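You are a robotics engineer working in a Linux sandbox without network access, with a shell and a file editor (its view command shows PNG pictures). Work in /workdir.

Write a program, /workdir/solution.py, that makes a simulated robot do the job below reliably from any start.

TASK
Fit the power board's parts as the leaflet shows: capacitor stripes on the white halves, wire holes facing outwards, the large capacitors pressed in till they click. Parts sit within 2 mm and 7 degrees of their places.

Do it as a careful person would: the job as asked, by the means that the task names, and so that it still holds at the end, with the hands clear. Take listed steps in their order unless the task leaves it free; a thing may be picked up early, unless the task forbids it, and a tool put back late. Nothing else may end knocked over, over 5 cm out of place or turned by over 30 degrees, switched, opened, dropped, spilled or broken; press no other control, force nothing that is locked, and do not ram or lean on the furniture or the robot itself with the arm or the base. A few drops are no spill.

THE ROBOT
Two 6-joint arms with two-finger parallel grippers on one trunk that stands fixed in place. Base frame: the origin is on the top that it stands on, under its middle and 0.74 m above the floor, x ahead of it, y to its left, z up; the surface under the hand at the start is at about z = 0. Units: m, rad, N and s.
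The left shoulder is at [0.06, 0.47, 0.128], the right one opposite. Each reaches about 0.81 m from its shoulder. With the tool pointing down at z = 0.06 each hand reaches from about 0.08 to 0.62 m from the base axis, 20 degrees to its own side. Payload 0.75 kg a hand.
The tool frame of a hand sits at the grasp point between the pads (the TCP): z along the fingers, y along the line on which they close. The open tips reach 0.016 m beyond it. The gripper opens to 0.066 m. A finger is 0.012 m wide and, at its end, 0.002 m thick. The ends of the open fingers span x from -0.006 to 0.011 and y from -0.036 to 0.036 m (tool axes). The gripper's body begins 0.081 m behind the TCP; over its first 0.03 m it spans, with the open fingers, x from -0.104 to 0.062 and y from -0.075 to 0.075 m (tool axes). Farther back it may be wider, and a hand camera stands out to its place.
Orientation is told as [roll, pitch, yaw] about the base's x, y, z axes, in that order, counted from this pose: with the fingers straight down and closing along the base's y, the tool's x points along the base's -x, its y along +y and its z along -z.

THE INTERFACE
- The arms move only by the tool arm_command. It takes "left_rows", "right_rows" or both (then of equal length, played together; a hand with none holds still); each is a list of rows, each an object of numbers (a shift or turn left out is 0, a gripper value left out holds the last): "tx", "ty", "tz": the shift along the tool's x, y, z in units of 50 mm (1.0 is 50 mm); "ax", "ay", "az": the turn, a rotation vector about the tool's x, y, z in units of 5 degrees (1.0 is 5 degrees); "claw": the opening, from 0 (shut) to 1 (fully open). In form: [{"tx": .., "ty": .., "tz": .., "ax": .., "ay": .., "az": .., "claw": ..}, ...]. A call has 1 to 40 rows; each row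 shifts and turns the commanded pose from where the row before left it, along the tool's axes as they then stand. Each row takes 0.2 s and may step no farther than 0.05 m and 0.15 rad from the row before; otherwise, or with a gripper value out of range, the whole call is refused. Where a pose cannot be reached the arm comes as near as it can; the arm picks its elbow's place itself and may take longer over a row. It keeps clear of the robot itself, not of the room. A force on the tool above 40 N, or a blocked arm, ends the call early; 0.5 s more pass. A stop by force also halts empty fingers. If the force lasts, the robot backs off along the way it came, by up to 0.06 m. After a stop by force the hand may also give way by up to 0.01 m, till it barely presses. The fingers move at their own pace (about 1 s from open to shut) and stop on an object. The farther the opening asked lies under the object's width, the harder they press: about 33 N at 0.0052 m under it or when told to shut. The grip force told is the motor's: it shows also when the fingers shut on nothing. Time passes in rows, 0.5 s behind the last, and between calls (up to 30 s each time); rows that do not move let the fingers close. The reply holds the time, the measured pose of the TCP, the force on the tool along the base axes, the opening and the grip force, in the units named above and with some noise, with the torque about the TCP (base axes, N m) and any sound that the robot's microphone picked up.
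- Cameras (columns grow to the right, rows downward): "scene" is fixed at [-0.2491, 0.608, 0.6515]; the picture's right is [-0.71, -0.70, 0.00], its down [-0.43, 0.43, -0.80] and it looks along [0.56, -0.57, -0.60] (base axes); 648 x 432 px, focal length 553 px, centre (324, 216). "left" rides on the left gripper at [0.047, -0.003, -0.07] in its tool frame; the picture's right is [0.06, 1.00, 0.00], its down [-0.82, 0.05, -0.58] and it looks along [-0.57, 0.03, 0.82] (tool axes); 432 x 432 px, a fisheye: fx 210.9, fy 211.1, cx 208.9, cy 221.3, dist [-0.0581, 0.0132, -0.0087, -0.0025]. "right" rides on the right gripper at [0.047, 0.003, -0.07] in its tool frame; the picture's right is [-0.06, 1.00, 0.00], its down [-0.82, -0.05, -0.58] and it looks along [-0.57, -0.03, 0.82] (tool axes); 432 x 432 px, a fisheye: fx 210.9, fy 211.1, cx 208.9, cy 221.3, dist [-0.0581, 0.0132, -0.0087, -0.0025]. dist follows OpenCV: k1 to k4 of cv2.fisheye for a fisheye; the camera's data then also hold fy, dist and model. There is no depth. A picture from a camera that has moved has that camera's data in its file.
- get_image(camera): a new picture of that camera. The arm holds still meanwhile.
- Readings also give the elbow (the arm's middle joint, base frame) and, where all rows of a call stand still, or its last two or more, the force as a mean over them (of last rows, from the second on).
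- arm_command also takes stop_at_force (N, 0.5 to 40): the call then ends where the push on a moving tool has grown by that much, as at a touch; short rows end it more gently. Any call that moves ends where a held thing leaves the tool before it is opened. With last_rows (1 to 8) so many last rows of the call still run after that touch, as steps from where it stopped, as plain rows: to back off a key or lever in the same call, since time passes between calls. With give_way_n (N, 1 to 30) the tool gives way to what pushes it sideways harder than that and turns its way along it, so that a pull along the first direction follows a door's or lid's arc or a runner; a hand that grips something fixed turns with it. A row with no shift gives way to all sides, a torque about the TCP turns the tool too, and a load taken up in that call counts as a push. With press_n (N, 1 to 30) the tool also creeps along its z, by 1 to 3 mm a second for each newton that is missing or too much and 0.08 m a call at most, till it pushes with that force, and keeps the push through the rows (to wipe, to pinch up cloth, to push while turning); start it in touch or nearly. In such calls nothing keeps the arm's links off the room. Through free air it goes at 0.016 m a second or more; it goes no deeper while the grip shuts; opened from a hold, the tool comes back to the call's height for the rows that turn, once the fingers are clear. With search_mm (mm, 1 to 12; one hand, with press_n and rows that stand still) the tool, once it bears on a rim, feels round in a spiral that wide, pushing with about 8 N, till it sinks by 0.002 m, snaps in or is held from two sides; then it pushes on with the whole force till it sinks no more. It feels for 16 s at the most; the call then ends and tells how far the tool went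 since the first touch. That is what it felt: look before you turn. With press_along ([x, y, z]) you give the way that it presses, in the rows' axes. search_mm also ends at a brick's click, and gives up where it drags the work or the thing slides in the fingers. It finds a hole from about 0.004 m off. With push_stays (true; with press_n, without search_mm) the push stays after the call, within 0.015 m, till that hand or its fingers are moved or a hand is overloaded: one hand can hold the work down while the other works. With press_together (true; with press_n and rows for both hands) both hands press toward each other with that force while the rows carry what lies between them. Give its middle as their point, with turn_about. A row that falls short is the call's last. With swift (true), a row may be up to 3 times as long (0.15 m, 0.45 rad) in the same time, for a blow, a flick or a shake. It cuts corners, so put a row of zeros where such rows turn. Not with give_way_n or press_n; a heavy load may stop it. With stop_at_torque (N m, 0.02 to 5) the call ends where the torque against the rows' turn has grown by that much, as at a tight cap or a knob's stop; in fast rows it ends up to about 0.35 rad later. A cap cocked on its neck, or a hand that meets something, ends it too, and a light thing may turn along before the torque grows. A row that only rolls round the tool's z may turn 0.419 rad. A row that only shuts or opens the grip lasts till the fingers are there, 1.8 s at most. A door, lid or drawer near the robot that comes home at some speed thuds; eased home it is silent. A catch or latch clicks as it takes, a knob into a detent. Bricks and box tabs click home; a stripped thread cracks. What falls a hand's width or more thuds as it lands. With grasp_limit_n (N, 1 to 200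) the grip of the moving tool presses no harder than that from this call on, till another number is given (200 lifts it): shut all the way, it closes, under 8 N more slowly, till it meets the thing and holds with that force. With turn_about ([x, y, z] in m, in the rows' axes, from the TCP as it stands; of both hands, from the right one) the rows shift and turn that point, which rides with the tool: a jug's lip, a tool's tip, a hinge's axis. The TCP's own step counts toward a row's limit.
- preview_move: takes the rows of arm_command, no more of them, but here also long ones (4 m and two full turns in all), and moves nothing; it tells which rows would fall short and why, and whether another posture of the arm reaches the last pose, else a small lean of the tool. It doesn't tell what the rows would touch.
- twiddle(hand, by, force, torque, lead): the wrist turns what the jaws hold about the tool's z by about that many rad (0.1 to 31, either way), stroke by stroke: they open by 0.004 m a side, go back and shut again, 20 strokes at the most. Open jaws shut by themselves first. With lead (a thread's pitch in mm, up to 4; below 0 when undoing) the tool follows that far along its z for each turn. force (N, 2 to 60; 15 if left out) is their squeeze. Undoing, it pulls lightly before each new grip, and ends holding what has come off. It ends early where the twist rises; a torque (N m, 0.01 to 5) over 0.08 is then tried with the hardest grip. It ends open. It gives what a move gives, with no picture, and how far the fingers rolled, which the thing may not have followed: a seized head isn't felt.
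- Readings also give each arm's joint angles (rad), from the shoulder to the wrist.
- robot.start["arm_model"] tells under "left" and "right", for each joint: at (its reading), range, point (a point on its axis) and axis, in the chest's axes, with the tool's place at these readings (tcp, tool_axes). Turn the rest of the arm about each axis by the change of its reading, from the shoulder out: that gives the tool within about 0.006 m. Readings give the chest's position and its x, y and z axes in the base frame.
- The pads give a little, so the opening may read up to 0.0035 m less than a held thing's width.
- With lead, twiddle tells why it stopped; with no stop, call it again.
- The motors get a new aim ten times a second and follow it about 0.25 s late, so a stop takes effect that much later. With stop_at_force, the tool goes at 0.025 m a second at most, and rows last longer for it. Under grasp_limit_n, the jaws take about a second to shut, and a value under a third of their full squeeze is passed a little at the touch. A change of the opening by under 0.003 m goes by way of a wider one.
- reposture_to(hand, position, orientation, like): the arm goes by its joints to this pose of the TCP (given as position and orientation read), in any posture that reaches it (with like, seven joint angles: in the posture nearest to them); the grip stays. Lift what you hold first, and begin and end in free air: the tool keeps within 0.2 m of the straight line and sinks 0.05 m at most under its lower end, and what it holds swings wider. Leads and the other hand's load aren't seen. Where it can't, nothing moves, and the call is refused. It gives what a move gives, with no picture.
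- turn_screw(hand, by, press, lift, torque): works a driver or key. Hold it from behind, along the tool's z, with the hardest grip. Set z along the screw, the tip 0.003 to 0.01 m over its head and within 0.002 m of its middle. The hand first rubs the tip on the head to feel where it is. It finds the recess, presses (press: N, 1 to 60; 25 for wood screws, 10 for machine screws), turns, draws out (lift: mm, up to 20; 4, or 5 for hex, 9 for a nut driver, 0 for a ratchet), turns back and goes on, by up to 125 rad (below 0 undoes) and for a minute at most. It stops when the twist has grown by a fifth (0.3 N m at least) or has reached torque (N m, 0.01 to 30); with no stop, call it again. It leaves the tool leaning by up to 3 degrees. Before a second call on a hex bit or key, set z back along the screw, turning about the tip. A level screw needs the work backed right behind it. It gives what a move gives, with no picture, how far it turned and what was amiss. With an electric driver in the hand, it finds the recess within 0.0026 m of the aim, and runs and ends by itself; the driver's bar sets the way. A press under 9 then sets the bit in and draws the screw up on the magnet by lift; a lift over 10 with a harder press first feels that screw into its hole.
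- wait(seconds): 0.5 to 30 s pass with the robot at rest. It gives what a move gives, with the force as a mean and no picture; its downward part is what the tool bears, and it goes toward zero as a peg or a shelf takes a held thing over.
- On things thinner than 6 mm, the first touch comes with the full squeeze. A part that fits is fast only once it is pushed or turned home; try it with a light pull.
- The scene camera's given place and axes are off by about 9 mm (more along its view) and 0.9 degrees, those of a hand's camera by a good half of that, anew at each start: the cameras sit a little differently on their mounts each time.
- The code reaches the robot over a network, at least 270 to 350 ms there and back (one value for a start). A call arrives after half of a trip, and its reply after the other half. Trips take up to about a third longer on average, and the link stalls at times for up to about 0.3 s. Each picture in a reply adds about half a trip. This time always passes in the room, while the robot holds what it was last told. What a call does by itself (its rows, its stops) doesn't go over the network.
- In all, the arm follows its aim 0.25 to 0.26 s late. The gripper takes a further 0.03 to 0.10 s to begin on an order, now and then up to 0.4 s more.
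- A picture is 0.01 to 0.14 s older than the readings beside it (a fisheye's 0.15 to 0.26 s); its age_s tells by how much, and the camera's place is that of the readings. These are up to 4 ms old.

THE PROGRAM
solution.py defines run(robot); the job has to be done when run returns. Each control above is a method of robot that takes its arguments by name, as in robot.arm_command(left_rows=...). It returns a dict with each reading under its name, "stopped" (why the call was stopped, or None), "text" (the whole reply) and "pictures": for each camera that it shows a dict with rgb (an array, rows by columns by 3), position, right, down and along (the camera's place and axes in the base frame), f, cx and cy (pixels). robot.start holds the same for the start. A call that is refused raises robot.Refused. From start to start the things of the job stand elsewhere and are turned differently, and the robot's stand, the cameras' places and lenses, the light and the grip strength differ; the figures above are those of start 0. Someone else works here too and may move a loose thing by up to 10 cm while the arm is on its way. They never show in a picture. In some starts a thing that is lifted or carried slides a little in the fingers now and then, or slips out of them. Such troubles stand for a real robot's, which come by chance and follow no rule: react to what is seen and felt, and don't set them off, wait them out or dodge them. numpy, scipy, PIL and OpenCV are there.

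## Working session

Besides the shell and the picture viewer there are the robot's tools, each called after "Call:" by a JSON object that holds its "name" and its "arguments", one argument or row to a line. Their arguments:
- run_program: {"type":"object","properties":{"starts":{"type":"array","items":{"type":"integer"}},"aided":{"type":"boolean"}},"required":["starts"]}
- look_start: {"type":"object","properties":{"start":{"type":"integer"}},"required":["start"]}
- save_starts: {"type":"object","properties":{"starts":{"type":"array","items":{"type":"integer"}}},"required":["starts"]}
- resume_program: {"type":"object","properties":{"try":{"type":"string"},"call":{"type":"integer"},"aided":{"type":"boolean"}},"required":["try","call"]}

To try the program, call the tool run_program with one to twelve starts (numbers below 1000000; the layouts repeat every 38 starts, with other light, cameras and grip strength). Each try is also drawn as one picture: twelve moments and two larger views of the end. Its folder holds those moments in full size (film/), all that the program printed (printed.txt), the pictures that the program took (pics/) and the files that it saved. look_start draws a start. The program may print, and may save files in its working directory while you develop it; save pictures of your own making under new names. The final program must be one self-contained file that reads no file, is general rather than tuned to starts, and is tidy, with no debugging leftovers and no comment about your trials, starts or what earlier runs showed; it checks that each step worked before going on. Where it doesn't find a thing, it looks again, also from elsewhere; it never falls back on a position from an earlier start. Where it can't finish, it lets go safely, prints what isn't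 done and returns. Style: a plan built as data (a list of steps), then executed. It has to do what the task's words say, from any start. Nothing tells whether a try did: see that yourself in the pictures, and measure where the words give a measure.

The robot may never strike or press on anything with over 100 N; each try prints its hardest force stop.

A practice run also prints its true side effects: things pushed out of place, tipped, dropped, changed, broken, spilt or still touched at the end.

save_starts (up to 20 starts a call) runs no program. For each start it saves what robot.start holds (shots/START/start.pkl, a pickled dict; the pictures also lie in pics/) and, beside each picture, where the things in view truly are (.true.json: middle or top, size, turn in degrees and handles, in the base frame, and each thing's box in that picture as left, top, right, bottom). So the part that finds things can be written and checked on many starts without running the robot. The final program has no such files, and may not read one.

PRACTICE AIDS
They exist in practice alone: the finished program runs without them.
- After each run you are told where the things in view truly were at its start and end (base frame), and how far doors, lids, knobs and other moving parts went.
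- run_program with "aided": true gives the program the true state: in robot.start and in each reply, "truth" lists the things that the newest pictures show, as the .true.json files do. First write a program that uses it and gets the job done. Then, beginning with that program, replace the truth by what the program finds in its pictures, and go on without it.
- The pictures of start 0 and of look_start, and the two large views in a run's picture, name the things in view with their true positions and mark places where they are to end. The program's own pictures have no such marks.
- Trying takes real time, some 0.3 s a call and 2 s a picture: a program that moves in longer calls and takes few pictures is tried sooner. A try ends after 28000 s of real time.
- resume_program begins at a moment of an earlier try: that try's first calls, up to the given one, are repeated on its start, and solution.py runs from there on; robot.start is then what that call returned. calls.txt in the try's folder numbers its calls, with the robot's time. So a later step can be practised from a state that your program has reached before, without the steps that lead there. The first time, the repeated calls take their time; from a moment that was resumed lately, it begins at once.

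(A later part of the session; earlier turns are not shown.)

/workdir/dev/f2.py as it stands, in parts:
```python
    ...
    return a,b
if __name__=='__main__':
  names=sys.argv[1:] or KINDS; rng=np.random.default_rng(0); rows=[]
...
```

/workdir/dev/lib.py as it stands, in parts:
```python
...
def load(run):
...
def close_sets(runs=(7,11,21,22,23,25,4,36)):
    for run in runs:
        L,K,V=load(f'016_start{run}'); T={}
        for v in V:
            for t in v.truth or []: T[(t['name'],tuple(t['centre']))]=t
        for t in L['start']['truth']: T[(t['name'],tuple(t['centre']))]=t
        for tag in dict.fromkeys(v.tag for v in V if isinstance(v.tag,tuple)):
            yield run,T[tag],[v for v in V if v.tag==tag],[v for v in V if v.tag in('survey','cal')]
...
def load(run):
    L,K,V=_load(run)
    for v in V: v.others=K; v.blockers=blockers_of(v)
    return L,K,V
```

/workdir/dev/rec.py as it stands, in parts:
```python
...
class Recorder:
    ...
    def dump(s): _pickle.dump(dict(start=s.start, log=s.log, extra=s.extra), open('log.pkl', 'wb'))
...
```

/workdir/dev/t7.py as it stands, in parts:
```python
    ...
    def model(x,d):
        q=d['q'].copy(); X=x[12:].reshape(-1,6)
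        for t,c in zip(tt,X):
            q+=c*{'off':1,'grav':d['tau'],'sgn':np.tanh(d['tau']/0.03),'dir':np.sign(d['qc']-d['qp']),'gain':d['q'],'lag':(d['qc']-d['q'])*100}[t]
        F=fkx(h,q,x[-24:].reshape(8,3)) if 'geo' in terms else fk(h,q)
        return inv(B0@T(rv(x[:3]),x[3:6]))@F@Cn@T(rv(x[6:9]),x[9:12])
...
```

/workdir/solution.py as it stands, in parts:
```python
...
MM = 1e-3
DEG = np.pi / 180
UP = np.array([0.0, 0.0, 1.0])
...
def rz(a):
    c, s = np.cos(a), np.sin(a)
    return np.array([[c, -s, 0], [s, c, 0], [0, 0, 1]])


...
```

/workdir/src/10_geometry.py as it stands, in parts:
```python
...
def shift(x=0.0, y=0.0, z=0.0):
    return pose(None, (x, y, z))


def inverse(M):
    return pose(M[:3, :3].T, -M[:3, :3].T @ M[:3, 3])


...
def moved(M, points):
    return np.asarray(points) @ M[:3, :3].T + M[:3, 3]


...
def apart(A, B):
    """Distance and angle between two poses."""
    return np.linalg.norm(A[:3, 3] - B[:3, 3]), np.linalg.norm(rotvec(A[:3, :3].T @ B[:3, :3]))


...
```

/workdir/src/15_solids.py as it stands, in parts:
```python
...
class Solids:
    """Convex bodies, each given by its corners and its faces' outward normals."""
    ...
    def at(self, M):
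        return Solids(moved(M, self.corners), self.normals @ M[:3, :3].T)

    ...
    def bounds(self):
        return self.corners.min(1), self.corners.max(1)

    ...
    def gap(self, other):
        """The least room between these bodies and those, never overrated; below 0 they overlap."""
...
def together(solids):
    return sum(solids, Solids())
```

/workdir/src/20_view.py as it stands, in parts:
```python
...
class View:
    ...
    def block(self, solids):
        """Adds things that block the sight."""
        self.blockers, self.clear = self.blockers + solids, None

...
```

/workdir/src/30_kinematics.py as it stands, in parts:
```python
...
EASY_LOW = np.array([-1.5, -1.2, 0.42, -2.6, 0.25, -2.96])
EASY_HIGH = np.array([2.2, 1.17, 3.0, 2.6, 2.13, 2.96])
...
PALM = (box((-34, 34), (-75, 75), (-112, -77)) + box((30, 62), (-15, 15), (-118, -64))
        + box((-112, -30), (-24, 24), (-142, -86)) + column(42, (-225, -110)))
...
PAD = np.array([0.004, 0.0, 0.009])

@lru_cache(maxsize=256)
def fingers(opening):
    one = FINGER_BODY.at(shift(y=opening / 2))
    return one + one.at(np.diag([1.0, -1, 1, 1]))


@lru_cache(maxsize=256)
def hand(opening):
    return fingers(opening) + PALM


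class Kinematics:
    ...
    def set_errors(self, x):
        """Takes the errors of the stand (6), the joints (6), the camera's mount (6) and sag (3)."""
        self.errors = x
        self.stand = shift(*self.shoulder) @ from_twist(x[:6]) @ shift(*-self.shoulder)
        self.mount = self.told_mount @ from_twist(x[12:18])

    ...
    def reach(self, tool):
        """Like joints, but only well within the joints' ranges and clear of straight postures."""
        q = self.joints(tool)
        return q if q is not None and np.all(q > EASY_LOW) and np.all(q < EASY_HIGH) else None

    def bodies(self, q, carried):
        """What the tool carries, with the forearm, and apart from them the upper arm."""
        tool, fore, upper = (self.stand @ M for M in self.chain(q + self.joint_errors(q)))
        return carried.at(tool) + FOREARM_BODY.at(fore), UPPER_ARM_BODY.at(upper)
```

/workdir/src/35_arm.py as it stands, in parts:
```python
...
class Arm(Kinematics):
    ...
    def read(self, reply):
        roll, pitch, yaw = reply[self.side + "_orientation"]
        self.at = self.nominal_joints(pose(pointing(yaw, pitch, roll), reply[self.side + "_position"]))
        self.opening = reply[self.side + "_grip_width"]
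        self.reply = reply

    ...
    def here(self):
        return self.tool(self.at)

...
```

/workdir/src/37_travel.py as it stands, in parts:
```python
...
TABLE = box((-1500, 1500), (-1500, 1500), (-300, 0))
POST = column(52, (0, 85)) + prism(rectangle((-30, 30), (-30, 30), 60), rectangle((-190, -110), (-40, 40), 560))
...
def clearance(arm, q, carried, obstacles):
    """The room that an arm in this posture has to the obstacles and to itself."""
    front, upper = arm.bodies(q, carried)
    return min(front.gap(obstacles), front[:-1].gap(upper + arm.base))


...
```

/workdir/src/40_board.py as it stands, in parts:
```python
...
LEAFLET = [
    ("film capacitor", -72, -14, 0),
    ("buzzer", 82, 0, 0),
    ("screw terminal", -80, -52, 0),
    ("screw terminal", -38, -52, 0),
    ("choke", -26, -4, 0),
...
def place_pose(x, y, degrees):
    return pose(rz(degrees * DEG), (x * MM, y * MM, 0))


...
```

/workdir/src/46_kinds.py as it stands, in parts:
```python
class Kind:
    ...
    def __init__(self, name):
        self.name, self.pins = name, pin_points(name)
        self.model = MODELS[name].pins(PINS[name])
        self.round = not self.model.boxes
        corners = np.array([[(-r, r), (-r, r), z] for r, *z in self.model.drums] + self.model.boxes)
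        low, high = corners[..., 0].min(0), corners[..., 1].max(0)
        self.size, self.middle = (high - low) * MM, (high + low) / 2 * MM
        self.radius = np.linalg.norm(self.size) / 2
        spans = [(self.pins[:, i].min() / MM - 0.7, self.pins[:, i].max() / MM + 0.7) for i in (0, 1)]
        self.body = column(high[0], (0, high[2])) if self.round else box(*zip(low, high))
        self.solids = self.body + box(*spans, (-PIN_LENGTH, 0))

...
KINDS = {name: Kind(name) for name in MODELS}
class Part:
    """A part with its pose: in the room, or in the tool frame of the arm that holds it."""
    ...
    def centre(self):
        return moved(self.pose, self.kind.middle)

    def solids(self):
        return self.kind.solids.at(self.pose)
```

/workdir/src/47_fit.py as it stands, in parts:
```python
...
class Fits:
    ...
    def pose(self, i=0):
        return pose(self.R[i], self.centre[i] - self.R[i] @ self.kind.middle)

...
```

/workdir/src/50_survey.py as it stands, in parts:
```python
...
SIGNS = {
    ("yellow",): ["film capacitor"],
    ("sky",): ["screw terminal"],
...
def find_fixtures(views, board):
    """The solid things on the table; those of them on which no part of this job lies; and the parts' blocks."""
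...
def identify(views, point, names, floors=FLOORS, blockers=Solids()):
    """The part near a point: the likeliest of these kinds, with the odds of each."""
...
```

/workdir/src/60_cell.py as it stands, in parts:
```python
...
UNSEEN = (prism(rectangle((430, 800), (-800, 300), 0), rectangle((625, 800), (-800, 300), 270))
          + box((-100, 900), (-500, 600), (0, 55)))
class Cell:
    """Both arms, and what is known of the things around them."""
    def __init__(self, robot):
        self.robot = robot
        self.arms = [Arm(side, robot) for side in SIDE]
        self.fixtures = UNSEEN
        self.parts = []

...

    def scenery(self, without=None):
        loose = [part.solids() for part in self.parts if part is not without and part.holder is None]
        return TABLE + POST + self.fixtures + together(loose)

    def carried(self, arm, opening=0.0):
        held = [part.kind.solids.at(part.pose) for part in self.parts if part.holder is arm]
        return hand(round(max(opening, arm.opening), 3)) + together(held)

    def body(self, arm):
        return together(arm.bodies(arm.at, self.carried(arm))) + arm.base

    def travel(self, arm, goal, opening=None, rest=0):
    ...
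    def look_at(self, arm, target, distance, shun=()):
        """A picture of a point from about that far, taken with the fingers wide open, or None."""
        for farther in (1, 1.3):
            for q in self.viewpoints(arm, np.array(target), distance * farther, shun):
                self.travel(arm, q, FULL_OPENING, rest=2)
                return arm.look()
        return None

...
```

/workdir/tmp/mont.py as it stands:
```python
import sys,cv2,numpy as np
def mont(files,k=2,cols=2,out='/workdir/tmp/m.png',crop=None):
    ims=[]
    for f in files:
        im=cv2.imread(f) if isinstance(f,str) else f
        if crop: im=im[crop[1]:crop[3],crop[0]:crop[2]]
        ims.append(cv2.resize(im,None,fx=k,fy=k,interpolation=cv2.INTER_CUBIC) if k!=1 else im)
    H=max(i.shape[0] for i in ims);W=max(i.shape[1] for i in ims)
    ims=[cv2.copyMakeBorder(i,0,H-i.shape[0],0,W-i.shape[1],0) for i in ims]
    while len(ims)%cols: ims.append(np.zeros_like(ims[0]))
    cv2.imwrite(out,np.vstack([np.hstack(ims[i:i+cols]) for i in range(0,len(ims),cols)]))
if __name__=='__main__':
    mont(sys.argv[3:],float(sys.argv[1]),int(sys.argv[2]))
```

```bash
cd /workdir
python - <<'E'
p='/workdir/src/60_cell.py'; s=open(p).read()
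s=s.replace('''    def scenery(self, without=None):
        loose = [part.solids() for part in self.parts if part is not without and part.holder is None]
        return TABLE + POST + self.fixtures + together(loose)

    def carried(self, arm, opening=0.0):
        held = [part.kind.solids.at(part.pose) for part in self.parts if part.holder is arm]
        return hand(round(max(opening, arm.opening), 3)) + together(held)

    def body(self, arm):
        return together(arm.bodies(arm.at, self.carried(arm))) + arm.base
''','''    def solids(self, holder=None, without=None):
        """The parts that an arm holds, or else those that no arm holds."""
        return together(part.solids() for part in self.parts if part.holder is holder and part is not without)

    def scenery(self, without=None):
        return TABLE + POST + self.fixtures + self.solids(None, without)

    def carried(self, arm, opening=0.0):
        return hand(max(opening, arm.opening)) + self.solids(arm)

    def body(self, arm):
        return together(arm.bodies(arm.at, self.carried(arm))) + arm.base

    def look(self, arm):
        """A picture from an arm's camera, with the robot and the fixtures known to block its sight."""
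        view, other = arm.look(), self.other(arm)
        view.block((fingers(arm.opening) + PALM[[0, 2, 3]]).at(arm.here()) + arm.bodies(arm.at, Solids())[1])
        view.block(together(other.bodies(other.at, hand(other.opening))) + arm.base + other.base + POST + self.screens)
        return view
''').replace("        self.fixtures = UNSEEN\n","        self.fixtures, self.screens = UNSEEN, Solids()\n").replace("                return arm.look()\n","                return self.look(arm)\n")
open(p,'w').write(s)
p='/workdir/src/30_kinematics.py'; s=open(p).read()
s=s.replace("@lru_cache(maxsize=256)\ndef hand","def hand").replace("@lru_cache(maxsize=256)\ndef fingers","def fingers")
open(p,'w').write(s)
E
cat > src/65_grasps.py <<'E'


# ---------------------------------------------------------------- ways to hold a part

STAND_OFF = shift(z=-0.04)
LIFTED = shift(z=0.04)
PAD_POINTS = np.array([(x, 0, z) for x in (1, 5, 9) for z in (15, 11, 7, 3, -1, -5)]) * MM


@dataclass(eq=False)
class Grasp:
    """The tool's pose in a part's frame, the part's width between the pads, and how poor a hold that is."""
    pose: np.ndarray
    width: float
    cost: float = 0.0
    plain: bool = False

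    @cached_property
    def shut(self):
        return hand(self.width).at(self.pose)

    @cached_property
    def ajar(self):
        return hand(self.width + 0.009).at(self.pose)


def make_grasp(kind, spin, lean, flip, height, back):
    """Fingers that close along a spin of the part's x, lean about that line, and stop short of a point of its axis."""
    across, side, _ = rz(spin * DEG).T
    width, depth = kind.size[:2] if kind.round else abs(np.array([across, side])) @ kind.size
    along = -np.cos(lean * DEG) * UP - np.sin(lean * DEG) * side
    R = np.stack([np.cross(flip * across, along), flip * across, along], 1)
    G = pose(R, UP * height - along * back - R @ PAD)
    pad = moved(G, PAD_POINTS)
    touching = (abs(pad @ side) < (0.005 if kind.round else depth / 2)) & (pad[:, 2] > 0) & (pad[:, 2] < kind.shoulder)
    cost = 1 - touching.mean() + back / (0.005 if kind.round else 0.02) + max(height - 0.012, 0) / 0.05
    return Grasp(G, width, cost, plain=spin % 90 == 0 and lean % 45 == 0)


@lru_cache(maxsize=1)
def grasps_of(kind):
    """Ways to hold a kind of part. Each is a list of grasps that reach less and less far over it."""
    heights = np.linspace(0.005, kind.shoulder - 0.005, 2 + int(kind.shoulder / 0.015))
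    return [[make_grasp(kind, spin, lean, flip, height, back * MM) for back in (0, 1.2, 2.4, 3.6)]
            for spin in range(0, 180, 30 if kind.round else 90) for lean in range(-180, 180, 15)
            for flip in (1, -1) for height in heights]


def tilt_of(tool):
    return np.arccos(np.clip(-tool[2, 2], -1, 1))


def crowding(room, enough):
    """The cost of having less than enough room."""
    return 2 * max(0.0, 1 - room / enough) ** 2


def strain(q):
    """The cost of a posture that is near the end of a joint's range."""
    return 0.5 * (np.maximum(0, 1 - np.minimum(q - EASY_LOW, EASY_HIGH - q) / 0.25) ** 2).sum()


@dataclass
class Hold:
    """An arm's grasp in a chain from hand to hand, with the cost so far."""
    cost: float
    arm: Arm
    grasp: Grasp
    before: "Hold" = None
    opening: float = 0.0

    def chain(self):
        return (self.before.chain() if self.before else []) + [self]


class Route:
    """Finds the holds, from hand to hand, that bring a part from where it is to its place."""

    PASSING = 3.0

    def __init__(self, cell, part, goals, shunned=()):
        self.cell, self.part, self.shunned = cell, part, shunned
        self.fixed = TABLE + POST + cell.fixtures
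        self.others = cell.solids(None, part)
        self.spin = np.eye(4)
        if part.kind.round:
            closing = part.pose[1, :3] if part.holder else np.cross(part.pose[2, :3], UP)
            self.spin = pose(rz(np.arctan2(closing[1], closing[0])))
        self.goals = [goal @ self.spin for goal in goals]

    def picking(self, arm, grasp):
        """The hold that picks the part up in this way, or None."""
        tool = self.part.pose @ self.spin @ grasp.pose
        if tilt_of(tool) > 55 * DEG or fingers(grasp.width + 0.007).at(tool).bounds[0][:, 2].min() < 0.0012:
            return None
        postures = [arm.reach(M) for M in (tool, tool @ STAND_OFF, LIFTED @ tool)]
        if any(q is None for q in postures):
            return None
        cost = grasp.cost + 0.8 * (tilt_of(tool) / (45 * DEG)) ** 2 + strain(postures[0])
        cost += sum(2 for side, M in self.shunned if side == arm.side and apart(M, tool)[1] < 25 * DEG)
        options = []
        for margin, penalty in ((0.006, 0), (0.003, 0.5)):
            opening = grasp.width + 2 * margin
            front = arm.bodies(postures[0], hand(opening))[0]
            firm, loose = front.gap(self.fixed[1:]), front.gap(self.others)
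            if firm > 0.0008 and loose > -0.003:
                options.append(Hold(cost + penalty + crowding(firm, 0.003) + crowding(loose, 0.003), arm, grasp, None, opening))
            if min(firm, loose) > 0.003:
                break
        return min(options, key=lambda hold: hold.cost, default=None)

    def placing(self, arm, grasp):
        """The cost of fitting the part with this grasp, and the part's pose for it."""
        options = [(np.inf, None)]
        for goal in self.goals:
            tool = goal @ grasp.pose
            q = arm.reach(tool) if tilt_of(tool) < 50 * DEG else None
            if q is not None and arm.reach(LIFTED @ tool) is not None:
                room = clearance(arm, q, hand(grasp.width + 0.005), self.fixed + self.others)
                if room > 0.0005:
                    cost = 3.5 * (tilt_of(tool) / (45 * DEG)) ** 2 + crowding(room, 0.004) + strain(q)
                    options.append((cost, goal @ inverse(self.spin)))
        return min(options, key=lambda option: option[0])

    def starts(self):
        """The holds to begin with, the best first."""
        if self.part.holder:
            arm = self.part.holder
            return [Hold(0.0, arm, Grasp(inverse(self.part.pose @ self.spin), arm.opening + MM))]
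        holds = [next(filter(None, (self.picking(arm, grasp) for grasp in grasps)), None)
                 for arm in self.cell.arms for grasps in grasps_of(self.part.kind)]
        return sorted(filter(None, holds), key=lambda hold: hold.cost)

    def passed(self, holds, arm, grasp):
        """The hold that takes the part over from the best of these holds, or None."""
        best = None
        for hold in holds:
            cost = hold.cost + self.PASSING + grasp.cost
            if best and cost >= best.cost:
                break
            alike = hold.grasp.pose[:3, 2] @ grasp.pose[:3, 2]
            if hold.arm is not arm and alike < 0.3:
                room = hold.grasp.shut.gap(grasp.ajar)
                room = room if room < 0.001 else min(room, hold.grasp.ajar.gap(grasp.shut))
                cost += crowding(room, 0.006) + alike ** 2
                if room > 0.001 and (not best or cost < best.cost):
                    best = Hold(cost, arm, grasp, hold, grasp.width + 0.009)
        return best

    def find(self):
        """The cheapest chain of up to three holds, or an empty one."""
        holds, grasps = self.starts(), [grasps[0] for grasps in grasps_of(self.part.kind)]
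        cost, best = min(((hold.cost + self.placing(hold.arm, hold.grasp)[0], hold) for hold in holds),
                         key=lambda option: option[0], default=(np.inf, None))
        ends = None
        for passes in (1, 2):
            if not holds or cost < holds[0].cost + self.PASSING + 0.5:
                break
            ends = ends or sorted(((self.placing(arm, grasp)[0] + grasp.cost, arm, grasp)
                                   for arm in self.cell.arms for grasp in grasps), key=lambda end: end[0])
            for rest, arm, grasp in ends:
                last = self.passed([hold for hold in holds if hold.cost + self.PASSING + rest < cost], arm, grasp)
                if last and last.cost - grasp.cost + rest < cost:
                    cost, best = last.cost - grasp.cost + rest, last
            if passes == 1 and cost > holds[0].cost + 2 * self.PASSING + 1:
                holds = [self.passed(holds[:60], arm, grasp) for arm in self.cell.arms for grasp in grasps if grasp.plain]
                holds = sorted(filter(None, holds), key=lambda hold: hold.cost)
            else:
                break
        self.cost = cost
        return best.chain() if np.isfinite(cost) else []
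E
python - <<'E'
p='/workdir/src/46_kinds.py'; s=open(p).read()
s=s.replace("""        self.radius = np.linalg.norm(self.size) / 2
""","""        self.radius = np.linalg.norm(self.size) / 2
        self.shoulder = self.size[2] if self.round else self.model.boxes[0][2, 1] * MM
""")
open(p,'w').write(s)
E
cd dev; cat > g0.py <<'E'
# survey results of the recorded runs, saved for planner tests
from lib import *
for run in [int(x) for x in sys.argv[1:]]:
    L,K,V0=load(f'016_start{run}'); V=[v for v in V0 if v.tag in('cal','survey')]
    fix,foreign,blocks=find_fixtures(V,L['extra']['board']); P=[]
    for r,t,vs,_ in close_sets([run]):
        [v.block(fix) for v in vs]
        p=identify(vs,np.array(t['centre']),[t['name']]); 
        if p.certainty>0.2: P.append((t['name'],p.pose))
    pickle.dump((L['start'],L['extra']['errors'],L['extra']['board'],(fix.corners,fix.normals),P),open(f'/workdir/tmp/scene{run}.pkl','wb'))
E
(python g0.py 25 11 22 4 &  python g0.py 7 21 23 36; wait)
cat > g1.py <<'E'
from lib import *
class Fake:
    class Refused(Exception): pass
    def __init__(s,start): s.start=start
    def reposture_to(s,**k): raise s.Refused()
def scene(run):
    start,err,board,fix,P=pickle.load(open(f'/workdir/tmp/scene{run}.pkl','rb'))
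    c=Cell(Fake(start)); c.fixtures=Solids(*fix); c.parts=[Part(KINDS[n],M) for n,M in P]
    for a in c.arms: a.set_errors(err[a.side])
    return c,board
def desc(h): G=h.grasp.pose; return '%s(lean %.0f, %s, h%.0f, %.1f)'%(h.arm.side[0],np.arccos(-G[2,2])/DEG,'%.0f'%(np.arctan2(G[1,1],G[0,1])/DEG%180),moved(G,PAD)[2]/MM,h.cost)
if __name__=='__main__':
  for run in [int(x) for x in sys.argv[1:]]:
    c,board=scene(run); print('start',run)
    for name,*place in LEAFLET:
        ps=[p for p in c.parts if p.kind.name==name and p.place is None]
        if not ps: continue
        p=max(ps,key=lambda p:p.centre[1]); goal=board@place_pose(*place); goals=[goal]+[goal@pose(rz(np.pi))]*(name in('film capacitor','choke','buzzer'))
        t0=time.process_time(); r=Route(c,p,goals); ch=r.find()
        print('  %-16s'%name,p.centre.round(2),'tilt %3.0f'%(np.arccos(p.pose[2,2])/DEG),'->',goal[:2,3].round(2),'%.1f'%r.cost,' '.join(map(desc,ch)),'%.1fs'%(time.process_time()-t0))
        p.pose=goal; p.place=place
E
(python g1.py 25 11 22 4 > /tmp/a.txt 2>&1 &  python g1.py 7 21 23 36 > /tmp/b.txt 2>&1; wait); cat /tmp/a.txt /tmp/b.txt
```

```text
start 25
  film capacitor   [0.42 0.08 0.01] tilt  90 -> [0.26 0.05] 4.4 l(lean 90, 0, h5, 0.8) r(lean 0, 90, h14, 4.4) 0.3s
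  buzzer           [0.39 0.02 0.01] tilt   1 -> [ 0.27 -0.1 ] 1.7 r(lean 0, 150, h9, 0.7) 0.8s
  screw terminal   [0.19 0.18 0.01] tilt  90 -> [0.22 0.06] 4.3 l(lean 90, 0, h5, 0.6) r(lean 0, 90, h12, 4.3) 0.2s
  screw terminal   [0.43 0.13 0.01] tilt  90 -> [0.22 0.02] 5.8 l(lean 90, 0, h12, 1.2) r(lean 0, 90, h12, 5.8) 0.2s
  choke            [ 0.4  -0.06  0.02] tilt   0 -> [0.27 0.  ] 0.5 r(lean 0, 90, h11, 0.4) 0.9s
  small capacitor  [0.53 0.34 0.01] tilt  90 -> [ 0.27 -0.03] 5.4 l(lean 90, 0, h5, 0.7) r(lean 0, 90, h20, 5.4) 0.8s
  small capacitor  [0.48 0.   0.01] tilt  90 -> [ 0.27 -0.07] 5.9 l(lean 105, 0, h4, 1.2) r(lean 0, 90, h20, 5.9) 0.4s
  power relay      [0.39 0.39 0.02] tilt   0 -> [ 0.23 -0.02] 0.2 l(lean 0, 0, h12, 0.2) 0.2s
  power relay      [0.17 0.1  0.02] tilt   0 -> [ 0.23 -0.06] 0.2 l(lean 0, 0, h12, 0.2) 0.4s
  power relay      [ 0.53 -0.28  0.02] tilt   0 -> [ 0.23 -0.1 ] 0.2 r(lean 0, 90, h12, 0.2) 0.2s
  transformer      [0.19 0.33 0.02] tilt  13 -> [0.31 0.05] 0.3 l(lean 0, 90, h11, 0.2) 0.2s
  heat sink        [ 0.4  -0.25  0.02] tilt  44 -> [ 0.32 -0.09] 1.6 r(lean 15, 0, h33, 1.2) 0.3s
  large capacitor  [0.08 0.21 0.01] tilt  89 -> [ 0.31 -0.01] 4.1 l(lean 90, 0, h5, 0.7) r(lean 0, 90, h15, 4.1) 1.0s
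  large capacitor  [ 0.12 -0.05  0.01] tilt  90 -> [ 0.31 -0.05] 4.4 r(lean 75, 0, h5, 0.7) l(lean 0, 90, h25, 4.4) 0.8s
start 11
  film capacitor   [0.43 0.1  0.  ] tilt  90 -> [0.26 0.05] 4.9 l(lean 90, 0, h5, 1.3) r(lean 0, 90, h14, 4.9) 0.3s
  buzzer           [ 0.48 -0.15  0.01] tilt   0 -> [ 0.28 -0.11] 1.6 r(lean 0, 30, h9, 0.7) 0.6s
  screw terminal   [0.45 0.13 0.01] tilt  90 -> [0.23 0.06] 4.4 l(lean 90, 0, h5, 0.7) r(lean 0, 90, h12, 4.4) 0.2s
  screw terminal   [0.14 0.08 0.01] tilt  90 -> [0.23 0.01] 4.4 l(lean 90, 0, h5, 0.7) r(lean 0, 90, h12, 4.4) 0.1s
  choke            [0.16 0.34 0.02] tilt   0 -> [0.28 0.  ] 0.5 l(lean 0, 0, h11, 0.4) 0.6s
  small capacitor  [0.34 0.4  0.01] tilt  90 -> [ 0.28 -0.04] 5.4 l(lean 90, 0, h5, 0.7) r(lean 0, 90, h20, 5.4) 1.2s
  small capacitor  [ 0.15 -0.1   0.01] tilt  90 -> [ 0.28 -0.07] 5.5 l(lean 120, 0, h4, 1.4) r(lean 0, 90, h20, 5.5) 0.8s
  power relay      [0.4  0.05 0.02] tilt   1 -> [ 0.24 -0.03] 0.2 l(lean 0, 0, h12, 0.2) 0.3s
  power relay      [ 0.46 -0.08  0.02] tilt   1 -> [ 0.24 -0.06] 0.2 r(lean 0, 0, h12, 0.2) 0.2s
  power relay      [ 0.12 -0.13  0.02] tilt   1 -> [ 0.24 -0.1 ] 0.2 r(lean 0, 0, h12, 0.2) 0.4s
  transformer      [0.49 0.34 0.02] tilt  37 -> [0.31 0.05] 1.4 l(lean 15, 0, h17, 0.8) 0.3s
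  heat sink        [ 0.37 -0.27  0.01] tilt  91 -> [ 0.32 -0.09] 4.1 r(lean 90, 0, h5, 0.6) l(lean 15, 90, h14, 3.7) 0.2s
  large capacitor  [0.33 0.18 0.03] tilt   1 -> [ 0.32 -0.01] 0.4 l(lean 0, 0, h15, 0.4) 1.0s
  large capacitor  [0.19 0.18 0.01] tilt  90 -> [ 0.32 -0.05] 4.1 l(lean 90, 0, h5, 0.7) r(lean 0, 90, h15, 4.1) 0.5s
start 22
  film capacitor   [0.52 0.28 0.  ] tilt  91 -> [0.26 0.05] 4.6 l(lean 90, 0, h9, 1.0) r(lean 0, 90, h14, 4.6) 0.2s
  screw terminal   [0.43 0.43 0.01] tilt  90 -> [0.23 0.06] 4.4 l(lean 90, 0, h5, 0.7) r(lean 0, 90, h12, 4.4) 0.2s
  screw terminal   [0.45 0.   0.01] tilt  90 -> [0.23 0.01] 4.5 r(lean 105, 0, h4, 0.8) l(lean 0, 90, h12, 4.5) 0.1s
  choke            [0.2  0.15 0.01] tilt  89 -> [0.27 0.  ] 4.7 l(lean 90, 0, h5, 0.7) r(lean 0, 90, h17, 4.7) 0.8s
  small capacitor  [0.49 0.38 0.01] tilt  90 -> [ 0.28 -0.04] 5.6 l(lean 90, 0, h5, 1.0) r(lean 0, 90, h20, 5.6) 0.7s
  small capacitor  [ 0.36 -0.16  0.01] tilt  91 -> [ 0.28 -0.07] 9.4 r(lean 75, 0, h20, 1.3) l(lean 135, 90, h5, 5.0) r(lean 0, 0, h20, 9.4) 0.5s
  power relay      [0.17 0.29 0.02] tilt   1 -> [ 0.23 -0.03] 0.2 l(lean 0, 0, h12, 0.2) 0.2s
  power relay      [0.11 0.18 0.02] tilt   0 -> [ 0.23 -0.06] 0.2 l(lean 0, 0, h12, 0.2) 0.1s
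  power relay      [ 0.48 -0.29  0.02] tilt   0 -> [ 0.23 -0.1 ] 0.2 r(lean 0, 0, h12, 0.2) 0.2s
  transformer      [0.21 0.35 0.02] tilt  24 -> [0.31 0.05] 0.5 l(lean 0, 90, h11, 0.4) 0.2s
  heat sink        [ 0.41 -0.14  0.01] tilt  91 -> [ 0.32 -0.1 ] 4.1 r(lean 90, 0, h5, 0.6) l(lean 15, 90, h14, 3.7) 0.2s
  large capacitor  [0.26 0.26 0.03] tilt   1 -> [ 0.32 -0.01] 0.4 l(lean 0, 0, h15, 0.4) 0.9s
  large capacitor  [0.43 0.07 0.01] tilt  90 -> [ 0.32 -0.05] 4.1 l(lean 90, 0, h5, 0.7) r(lean 0, 90, h15, 4.1) 0.6s
start 4
  film capacitor   [0.25 0.32 0.02] tilt   1 -> [0.27 0.05] 0.5 l(lean 0, 0, h14, 0.5) 0.3s
  buzzer           [0.46 0.01 0.01] tilt   0 -> [ 0.28 -0.1 ] 12.4 r(lean 15, 90, h9, 0.7) l(lean 180, 0, h5, 5.5) r(lean 0, 120, h9, 11.4) 1.3s
  screw terminal   [0.   0.17 0.01] tilt  90 -> [0.23 0.06] 4.4 l(lean 90, 0, h5, 0.7) r(lean 0, 90, h12, 4.4) 0.2s
  screw terminal   [ 0.43 -0.02  0.01] tilt  90 -> [0.23 0.02] 4.4 r(lean 90, 0, h5, 0.7) l(lean 0, 90, h12, 4.4) 0.1s
  choke            [0.4  0.12 0.02] tilt   0 -> [0.28 0.  ] 0.5 l(lean 0, 90, h11, 0.4) 0.9s
  small capacitor  [0.49 0.22 0.01] tilt  90 -> [ 0.28 -0.03] 6.3 l(lean 105, 0, h4, 1.7) r(lean 0, 0, h20, 6.3) 0.7s
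  small capacitor  [ 0.14 -0.14  0.01] tilt  90 -> [ 0.28 -0.07] 5.5 r(lean 90, 0, h5, 0.7) l(lean 15, 90, h20, 5.1) 0.5s
  power relay      [0.25 0.42 0.02] tilt   1 -> [ 0.24 -0.02] 0.2 l(lean 0, 0, h12, 0.2) 0.2s
  power relay      [0.13 0.12 0.02] tilt   0 -> [ 0.24 -0.06] 0.2 l(lean 0, 0, h12, 0.2) 0.2s
  power relay      [ 0.43 -0.14  0.02] tilt   0 -> [ 0.24 -0.1 ] 0.2 r(lean 0, 0, h12, 0.2) 0.2s
  transformer      [0.34 0.42 0.02] tilt   0 -> [0.31 0.05] 0.2 l(lean 0, 90, h11, 0.2) 0.2s
  heat sink        [ 0.28 -0.24  0.03] tilt   1 -> [ 0.32 -0.1 ] 0.0 r(lean 0, 0, h14, 0.0) 0.4s
  large capacitor  [0.47 0.38 0.01] tilt  91 -> [ 0.32 -0.01] 5.0 l(lean 45, 0, h25, 1.5) 0.9s
  large capacitor  [0.38 0.33 0.03] tilt   1 -> [ 0.32 -0.05] 0.4 l(lean 0, 60, h15, 0.4) 0.6s
start 7
  film capacitor   [0.41 0.01 0.  ] tilt  90 -> [0.26 0.05] 8.6 l(lean 90, 0, h5, 5.0) r(lean 0, 90, h14, 8.6) 0.4s
  buzzer           [0.17 0.02 0.01] tilt   0 -> [ 0.28 -0.11] 2.1 r(lean 0, 60, h9, 1.2) 1.3s
  screw terminal   [0.22 0.42 0.01] tilt  90 -> [0.23 0.06] 4.4 l(lean 90, 0, h5, 0.7) r(lean 0, 90, h12, 4.4) 0.3s
  screw terminal   [0.44 0.01 0.01] tilt  90 -> [0.23 0.01] inf  0.0s
  choke            [0.16 0.15 0.02] tilt   0 -> [0.27 0.  ] 0.5 l(lean 0, 120, h11, 0.4) 1.0s
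  small capacitor  [0.35 0.41 0.01] tilt  90 -> [ 0.28 -0.04] 5.4 l(lean 90, 0, h5, 0.7) r(lean 0, 90, h20, 5.4) 0.7s
  small capacitor  [ 0.38 -0.06  0.01] tilt  90 -> [ 0.28 -0.07] 5.5 r(lean 90, 0, h5, 0.7) l(lean 15, 90, h20, 5.1) 0.4s
  power relay      [0.5  0.3  0.01] tilt  90 -> [ 0.24 -0.03] 4.7 l(lean 105, 90, h11, 1.3) r(lean 0, 0, h12, 4.7) 0.2s
  power relay      [0.5  0.26 0.01] tilt  90 -> [ 0.24 -0.06] 4.1 l(lean 105, 90, h11, 0.8) r(lean 0, 0, h12, 4.1) 0.2s
  power relay      [ 0.18 -0.18  0.02] tilt   0 -> [ 0.24 -0.1 ] 0.2 r(lean 0, 0, h12, 0.2) 0.2s
  transformer      [0.17 0.31 0.02] tilt   0 -> [0.31 0.05] 0.2 l(lean 0, 90, h11, 0.2) 0.2s
  heat sink        [ 0.41 -0.13  0.01] tilt  90 -> [ 0.32 -0.1 ] 4.1 r(lean 90, 0, h5, 0.6) l(lean 15, 90, h14, 3.7) 0.3s
  large capacitor  [0.42 0.13 0.01] tilt  90 -> [ 0.32 -0.01] 4.1 l(lean 90, 0, h5, 0.7) r(lean 0, 90, h15, 4.1) 0.8s
  large capacitor  [0.49 0.09 0.02] tilt  62 -> [ 0.32 -0.05] 4.3 l(lean 75, 0, h5, 0.7) r(lean 0, 90, h25, 4.3) 0.6s
start 21
  film capacitor   [0.15 0.11 0.  ] tilt  90 -> [0.26 0.  ] inf  0.1s
  buzzer           [0.17 0.03 0.01] tilt   1 -> [ 0.28 -0.15] 2.1 r(lean 0, 0, h9, 1.2) 0.9s
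  screw terminal   [0.19 0.28 0.  ] tilt  90 -> [0.23 0.01] 4.4 l(lean 90, 0, h5, 0.7) r(lean 0, 90, h12, 4.4) 0.2s
  screw terminal   [0.12 0.16 0.01] tilt  90 -> [ 0.23 -0.03] 4.4 l(lean 90, 0, h5, 0.7) r(lean 0, 90, h12, 4.4) 0.1s
  choke            [ 0.44 -0.09  0.02] tilt   0 -> [ 0.27 -0.04] 0.5 r(lean 0, 150, h11, 0.4) 0.7s
  small capacitor  [0.37 0.38 0.01] tilt  90 -> [ 0.28 -0.08] 5.6 l(lean 90, 0, h5, 1.0) r(lean 0, 90, h20, 5.6) 0.7s
  small capacitor  [ 0.41 -0.11  0.01] tilt  90 -> [ 0.28 -0.12] 5.5 l(lean 120, 0, h4, 1.4) r(lean 0, 90, h20, 5.5) 0.4s
  power relay      [0.12 0.04 0.02] tilt   1 -> [ 0.24 -0.07] 0.2 l(lean 0, 0, h12, 0.2) 0.4s
  power relay      [0.41 0.   0.02] tilt   0 -> [ 0.23 -0.11] 0.2 r(lean 0, 90, h12, 0.2) 0.2s
  power relay      [ 0.4  -0.18  0.02] tilt   0 -> [ 0.23 -0.14] 0.2 r(lean 0, 0, h12, 0.2) 0.2s
  transformer      [0.51 0.29 0.02] tilt   1 -> [0.31 0.  ] 0.2 l(lean 0, 90, h11, 0.2) 0.2s
  heat sink        [ 0.12 -0.2   0.01] tilt  90 -> [ 0.32 -0.14] 5.2 r(lean 45, 0, h26, 1.7) 0.2s
  large capacitor  [0.3  0.07 0.02] tilt  46 -> [ 0.32 -0.05] 2.9 r(lean 15, 150, h18, 2.5) 1.3s
  large capacitor  [ 0.47 -0.01  0.01] tilt  90 -> [ 0.32 -0.1 ] 5.2 r(lean 75, 0, h5, 0.8) l(lean 15, 150, h35, 4.8) 0.5s
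start 23
  film capacitor   [0.15 0.22 0.  ] tilt  90 -> [0.26 0.05] 4.4 l(lean 90, 0, h5, 0.8) r(lean 0, 90, h14, 4.4) 0.2s
  buzzer           [ 0.47 -0.05  0.01] tilt   0 -> [ 0.27 -0.1 ] 1.7 r(lean 0, 150, h9, 0.7) 0.5s
  screw terminal   [0.28 0.41 0.01] tilt  90 -> [0.22 0.06] inf  0.1s
  screw terminal   [0.48 0.19 0.01] tilt  90 -> [0.22 0.02] 4.4 l(lean 90, 0, h5, 0.7) r(lean 0, 90, h12, 4.4) 0.1s
  choke            [0.22 0.13 0.01] tilt  90 -> [0.27 0.01] 4.6 l(lean 105, 0, h5, 0.7) r(lean 0, 90, h11, 4.5) 0.9s
  small capacitor  [0.1  0.19 0.01] tilt  90 -> [ 0.27 -0.03] 5.4 l(lean 90, 0, h5, 0.7) r(lean 0, 90, h20, 5.4) 0.8s
  small capacitor  [ 0.16 -0.06  0.01] tilt  90 -> [ 0.27 -0.07] 5.4 l(lean 90, 0, h5, 0.7) r(lean 0, 90, h20, 5.4) 0.6s
  power relay      [0.17 0.11 0.02] tilt   1 -> [ 0.23 -0.02] 0.2 l(lean 0, 0, h12, 0.2) 0.3s
  power relay      [ 0.45 -0.2   0.02] tilt   0 -> [ 0.23 -0.06] 0.2 r(lean 0, 0, h12, 0.2) 0.2s
  transformer      [0.47 0.27 0.02] tilt  25 -> [0.3  0.05] 0.5 l(lean 0, 90, h11, 0.4) 0.2s
  heat sink        [ 0.16 -0.21  0.02] tilt  87 -> [ 0.31 -0.09] 3.8 r(lean 90, 0, h5, 0.3) l(lean 15, 90, h14, 3.4) 0.3s
  large capacitor  [0.31 0.4  0.01] tilt  90 -> [ 0.31 -0.  ] 4.1 l(lean 90, 0, h5, 0.7) r(lean 0, 90, h15, 4.1) 0.8s
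  large capacitor  [0.42 0.06 0.01] tilt  90 -> [ 0.31 -0.05] 4.1 l(lean 90, 0, h5, 0.7) r(lean 0, 90, h15, 4.1) 0.6s
start 36
  film capacitor   [ 0.4  -0.02  0.  ] tilt  91 -> [ 0.21 -0.  ] inf  0.1s
  buzzer           [ 0.11 -0.21  0.01] tilt   0 -> [ 0.23 -0.16] 1.6 r(lean 0, 150, h9, 0.7) 0.6s
  screw terminal   [0.06 0.33 0.01] tilt  90 -> [0.17 0.01] 4.9 l(lean 105, 0, h4, 1.2) r(lean 0, 90, h12, 4.9) 0.2s
  screw terminal   [0.14 0.31 0.01] tilt  90 -> [ 0.17 -0.04] 4.5 l(lean 105, 0, h4, 0.8) r(lean 0, 90, h12, 4.5) 0.1s
  choke            [0.03 0.14 0.02] tilt   0 -> [ 0.22 -0.05] 0.5 l(lean 0, 120, h11, 0.4) 1.0s
  small capacitor  [-0.01  0.09  0.01] tilt  89 -> [ 0.23 -0.09] 9.9 l(lean 60, 0, h21, 1.7) r(lean 135, 90, h5, 5.4) l(lean 0, 0, h20, 9.7) 0.7s
  small capacitor  [ 0.23 -0.33  0.01] tilt  48 -> [ 0.23 -0.12] 10.0 r(lean 60, 0, h21, 2.0) l(lean 135, 90, h5, 5.6) r(lean 0, 0, h20, 10.0) 0.8s
  power relay      [0.44 0.26 0.02] tilt   0 -> [ 0.18 -0.08] 0.2 l(lean 0, 0, h12, 0.2) 0.2s
  power relay      [0.08 0.03 0.02] tilt   1 -> [ 0.18 -0.11] 0.7 r(lean 15, 90, h12, 0.3) 0.5s
  power relay      [ 0.4  -0.06  0.02] tilt   0 -> [ 0.19 -0.15] 0.2 r(lean 0, 0, h12, 0.2) 0.2s
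  transformer      [0.26 0.39 0.02] tilt   0 -> [ 0.26 -0.  ] 0.2 l(lean 0, 90, h11, 0.2) 0.2s
  heat sink        [ 0.39 -0.15  0.01] tilt  89 -> [ 0.27 -0.15] 4.8 l(lean 120, 0, h3, 1.5) r(lean 0, 90, h14, 4.8) 0.2s
  large capacitor  [0.26 0.28 0.03] tilt   1 -> [ 0.27 -0.06] 0.4 l(lean 0, 0, h15, 0.4) 0.9s
  large capacitor  [0.41 0.08 0.01] tilt  90 -> [ 0.27 -0.1 ] 4.1 l(lean 90, 0, h5, 0.7) r(lean 0, 90, h15, 4.1) 0.9s
```

```bash
cd /workdir/dev; grep -n "search_mm" *.py | cut -c1-330; grep -h -i "sank\|search\|spiral\|felt" ../runs/0*/printed.txt | cut -c1-330 | head -8; python - <<'E'
import pickle,glob
n=0
for f in sorted(glob.glob('/workdir/runs/0*/log.pkl')):
    if '016' in f: continue
    L=pickle.load(open(f,'rb')); t=0
    for e in L['log']:
        r=e['rep']
        if 'search_mm' in e.get('args',{}) and n<6:
            n+=1; print(f[-22:],{k:(len(v) if k.endswith('rows') else v) for k,v in e['args'].items()}, round(r['clock']-t,1), [k for k in r if not k.startswith(('left_','right_','chest'))], r['stopped'], [l for l in r['text'].split('\n') if not l.startswith(('left','right','chest','clock'))])
        t=r.get('clock',t)
E
```

```text
e4.py:34:                rep = a.send([{'tx': 0.0}] * 5, press_n=12 if i < 10 else 28, search_mm=4)
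7 [-1.72 -1.01] search from [-1.41 -1.61  2.24] end [ 1.28 -0.73 -5.18  0.94  2.05 -0.01] true [  2.  -0.  -5. -90.   1.] [-0.5 -1.7 -1.1] time 7.3 stopped in row 5 (right hand): it sank and bears again, or is held from two sides; the commanded pose is now the measured one ['the right tool went since the first touch: [0.0001, -0
8 [-2.16 -1.26] search from [ 0.86 -0.39 -4.75] end [ 1.23 -0.39 -5.32  0.76  0.68  0.27] true [  2.  -0.  -5. -90.   1.] [ 0.6 -1.5 10.7] time 17.5 None ['the right tool went since the first touch: [-0.0004, -0.001, -0.0001]']
9 [1.1  2.79] search from [ 0.49 -1.93  0.75] end [ 0.44  0.1  -5.14  0.01 -0.36  0.03] true [  1.  -0.  -5. -90.   1.] [-1.4 -1.7 -1.7] time 4.9 stopped in row 5 (right hand): it sank and bears again, or is held from two sides; the commanded pose is now the measured one ['the right tool went since the first touch: [0.0018, 0.0,
10 [-0.28  2.99] search from [0.92 3.38 0.75] end [ 0.35  3.24  0.68  0.18  0.15 -0.88] true [  1.   3.  -0. -91.   1.] [ 3.7  2.7 10.1] time 17.0 None ['the right tool went since the first touch: [-0.0002, 0.0, 0.0]']
7 [-1.96 -0.39] search from [-1.55 -0.8  -0.36] end [ -6.45  -5.97 -27.29  -0.5    1.02   1.22] true [ -6. -13. -12. -89.  79.] [-2.  -3.8 -0.6] time 11.3 stopped in row 5 (right hand): it sank and bears again, or is held from two sides; the commanded pose is now the measured one ['the right tool went since the first touch: [-0.
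8 [1.16 2.21] search from [ 3.69  1.21 -6.2 ] end [ -3.47   7.04 -27.46   1.65   1.39  -1.93] true [ -3.  -1. -12. -92.  79.] [7.4 5.2 9. ] time 19.4 None ['the right tool went since the first touch: [0.0007, 0.0004, -0.0004]']
9 [-1.92  2.31] search from [ 0.27 -0.82 -1.98] end [ -0.79   0.5  -27.02   0.14   0.65  -0.78] true [ -1.  -7. -13. -91.  84.] [2.6 3.7 6.7] time 19.3 None ['the right tool went since the first touch: [0.0011, 0.0005, -0.0002]']
10 [2.59 1.51] search from [ 4.26  1.36 -5.87] end [ -1.07   5.84 -27.41   1.     0.72  -1.99] true [ -1.  -2. -13. -92.  83.] [ 1.7 -1.8  5.8] time 19.4 None ['the right tool went since the first touch: [0.001, 0.0003, 0.0001]']
uns/010_start0/log.pkl {'right_rows': 5, 'press_n': 12, 'search_mm': 4} 7.3 ['stopped', 'text', 'clock', "right joints allow a turn about the tool's z of", 'the right tool went since the first touch', 'stopped in row 5 (right hand)', 'truth', 'pictures'] stopped in row 5 (right hand): it sank and bears again, or is held from two sides; the commanded pose is now the measured one ['the right tool went since the first touch: [0.0001, -0.0046, -0.0057]', 'stopped in row 5 (right hand): it sank and bears again, or is held from two sides; the commanded pose is now the measured one']
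uns/010_start0/log.pkl {'right_rows': 5, 'press_n': 12, 'search_mm': 4} 17.5 ['stopped', 'text', 'clock', "right joints allow a turn about the tool's z of", 'the right tool went since the first touch', 'truth', 'pictures'] None ['the right tool went since the first touch: [-0.0004, -0.001, -0.0001]']
uns/010_start0/log.pkl {'right_rows': 5, 'press_n': 12, 'search_mm': 4} 4.9 ['stopped', 'text', 'clock', "right joints allow a turn about the tool's z of", 'the right tool went since the first touch', 'stopped in row 5 (right hand)', 'truth', 'pictures'] stopped in row 5 (right hand): it sank and bears again, or is held from two sides; the commanded pose is now the measured one ['the right tool went since the first touch: [0.0018, 0.0, -0.0059]', 'stopped in row 5 (right hand): it sank and bears again, or is held from two sides; the commanded pose is now the measured one']
uns/010_start0/log.pkl {'right_rows': 5, 'press_n': 28, 'search_mm': 4} 17.0 ['stopped', 'text', 'clock', "right joints allow a turn about the tool's z of", 'the right tool went since the first touch', 'truth', 'pictures'] None ['the right tool went since the first touch: [-0.0002, 0.0, 0.0]']
uns/010_start0/log.pkl {'right_rows': 5, 'press_n': 12, 'search_mm': 4} 11.3 ['stopped', 'text', 'clock', "right joints allow a turn about the tool's z of", 'the right tool went since the first touch', 'stopped in row 5 (right hand)', 'truth', 'pictures'] stopped in row 5 (right hand): it sank and bears again, or is held from two sides; the commanded pose is now the measured one ['the right tool went since the first touch: [-0.0066, 0.0005, -0.0138]', 'stopped in row 5 (right hand): it sank and bears again, or is held from two sides; the commanded pose is now the measured one']
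uns/010_start0/log.pkl {'right_rows': 5, 'press_n': 12, 'search_mm': 4} 19.4 ['stopped', 'text', 'clock', "right joints allow a turn about the tool's z of", 'the right tool went since the first touch', 'truth', 'pictures'] None ['the right tool went since the first touch: [0.0007, 0.0004, -0.0004]']
```

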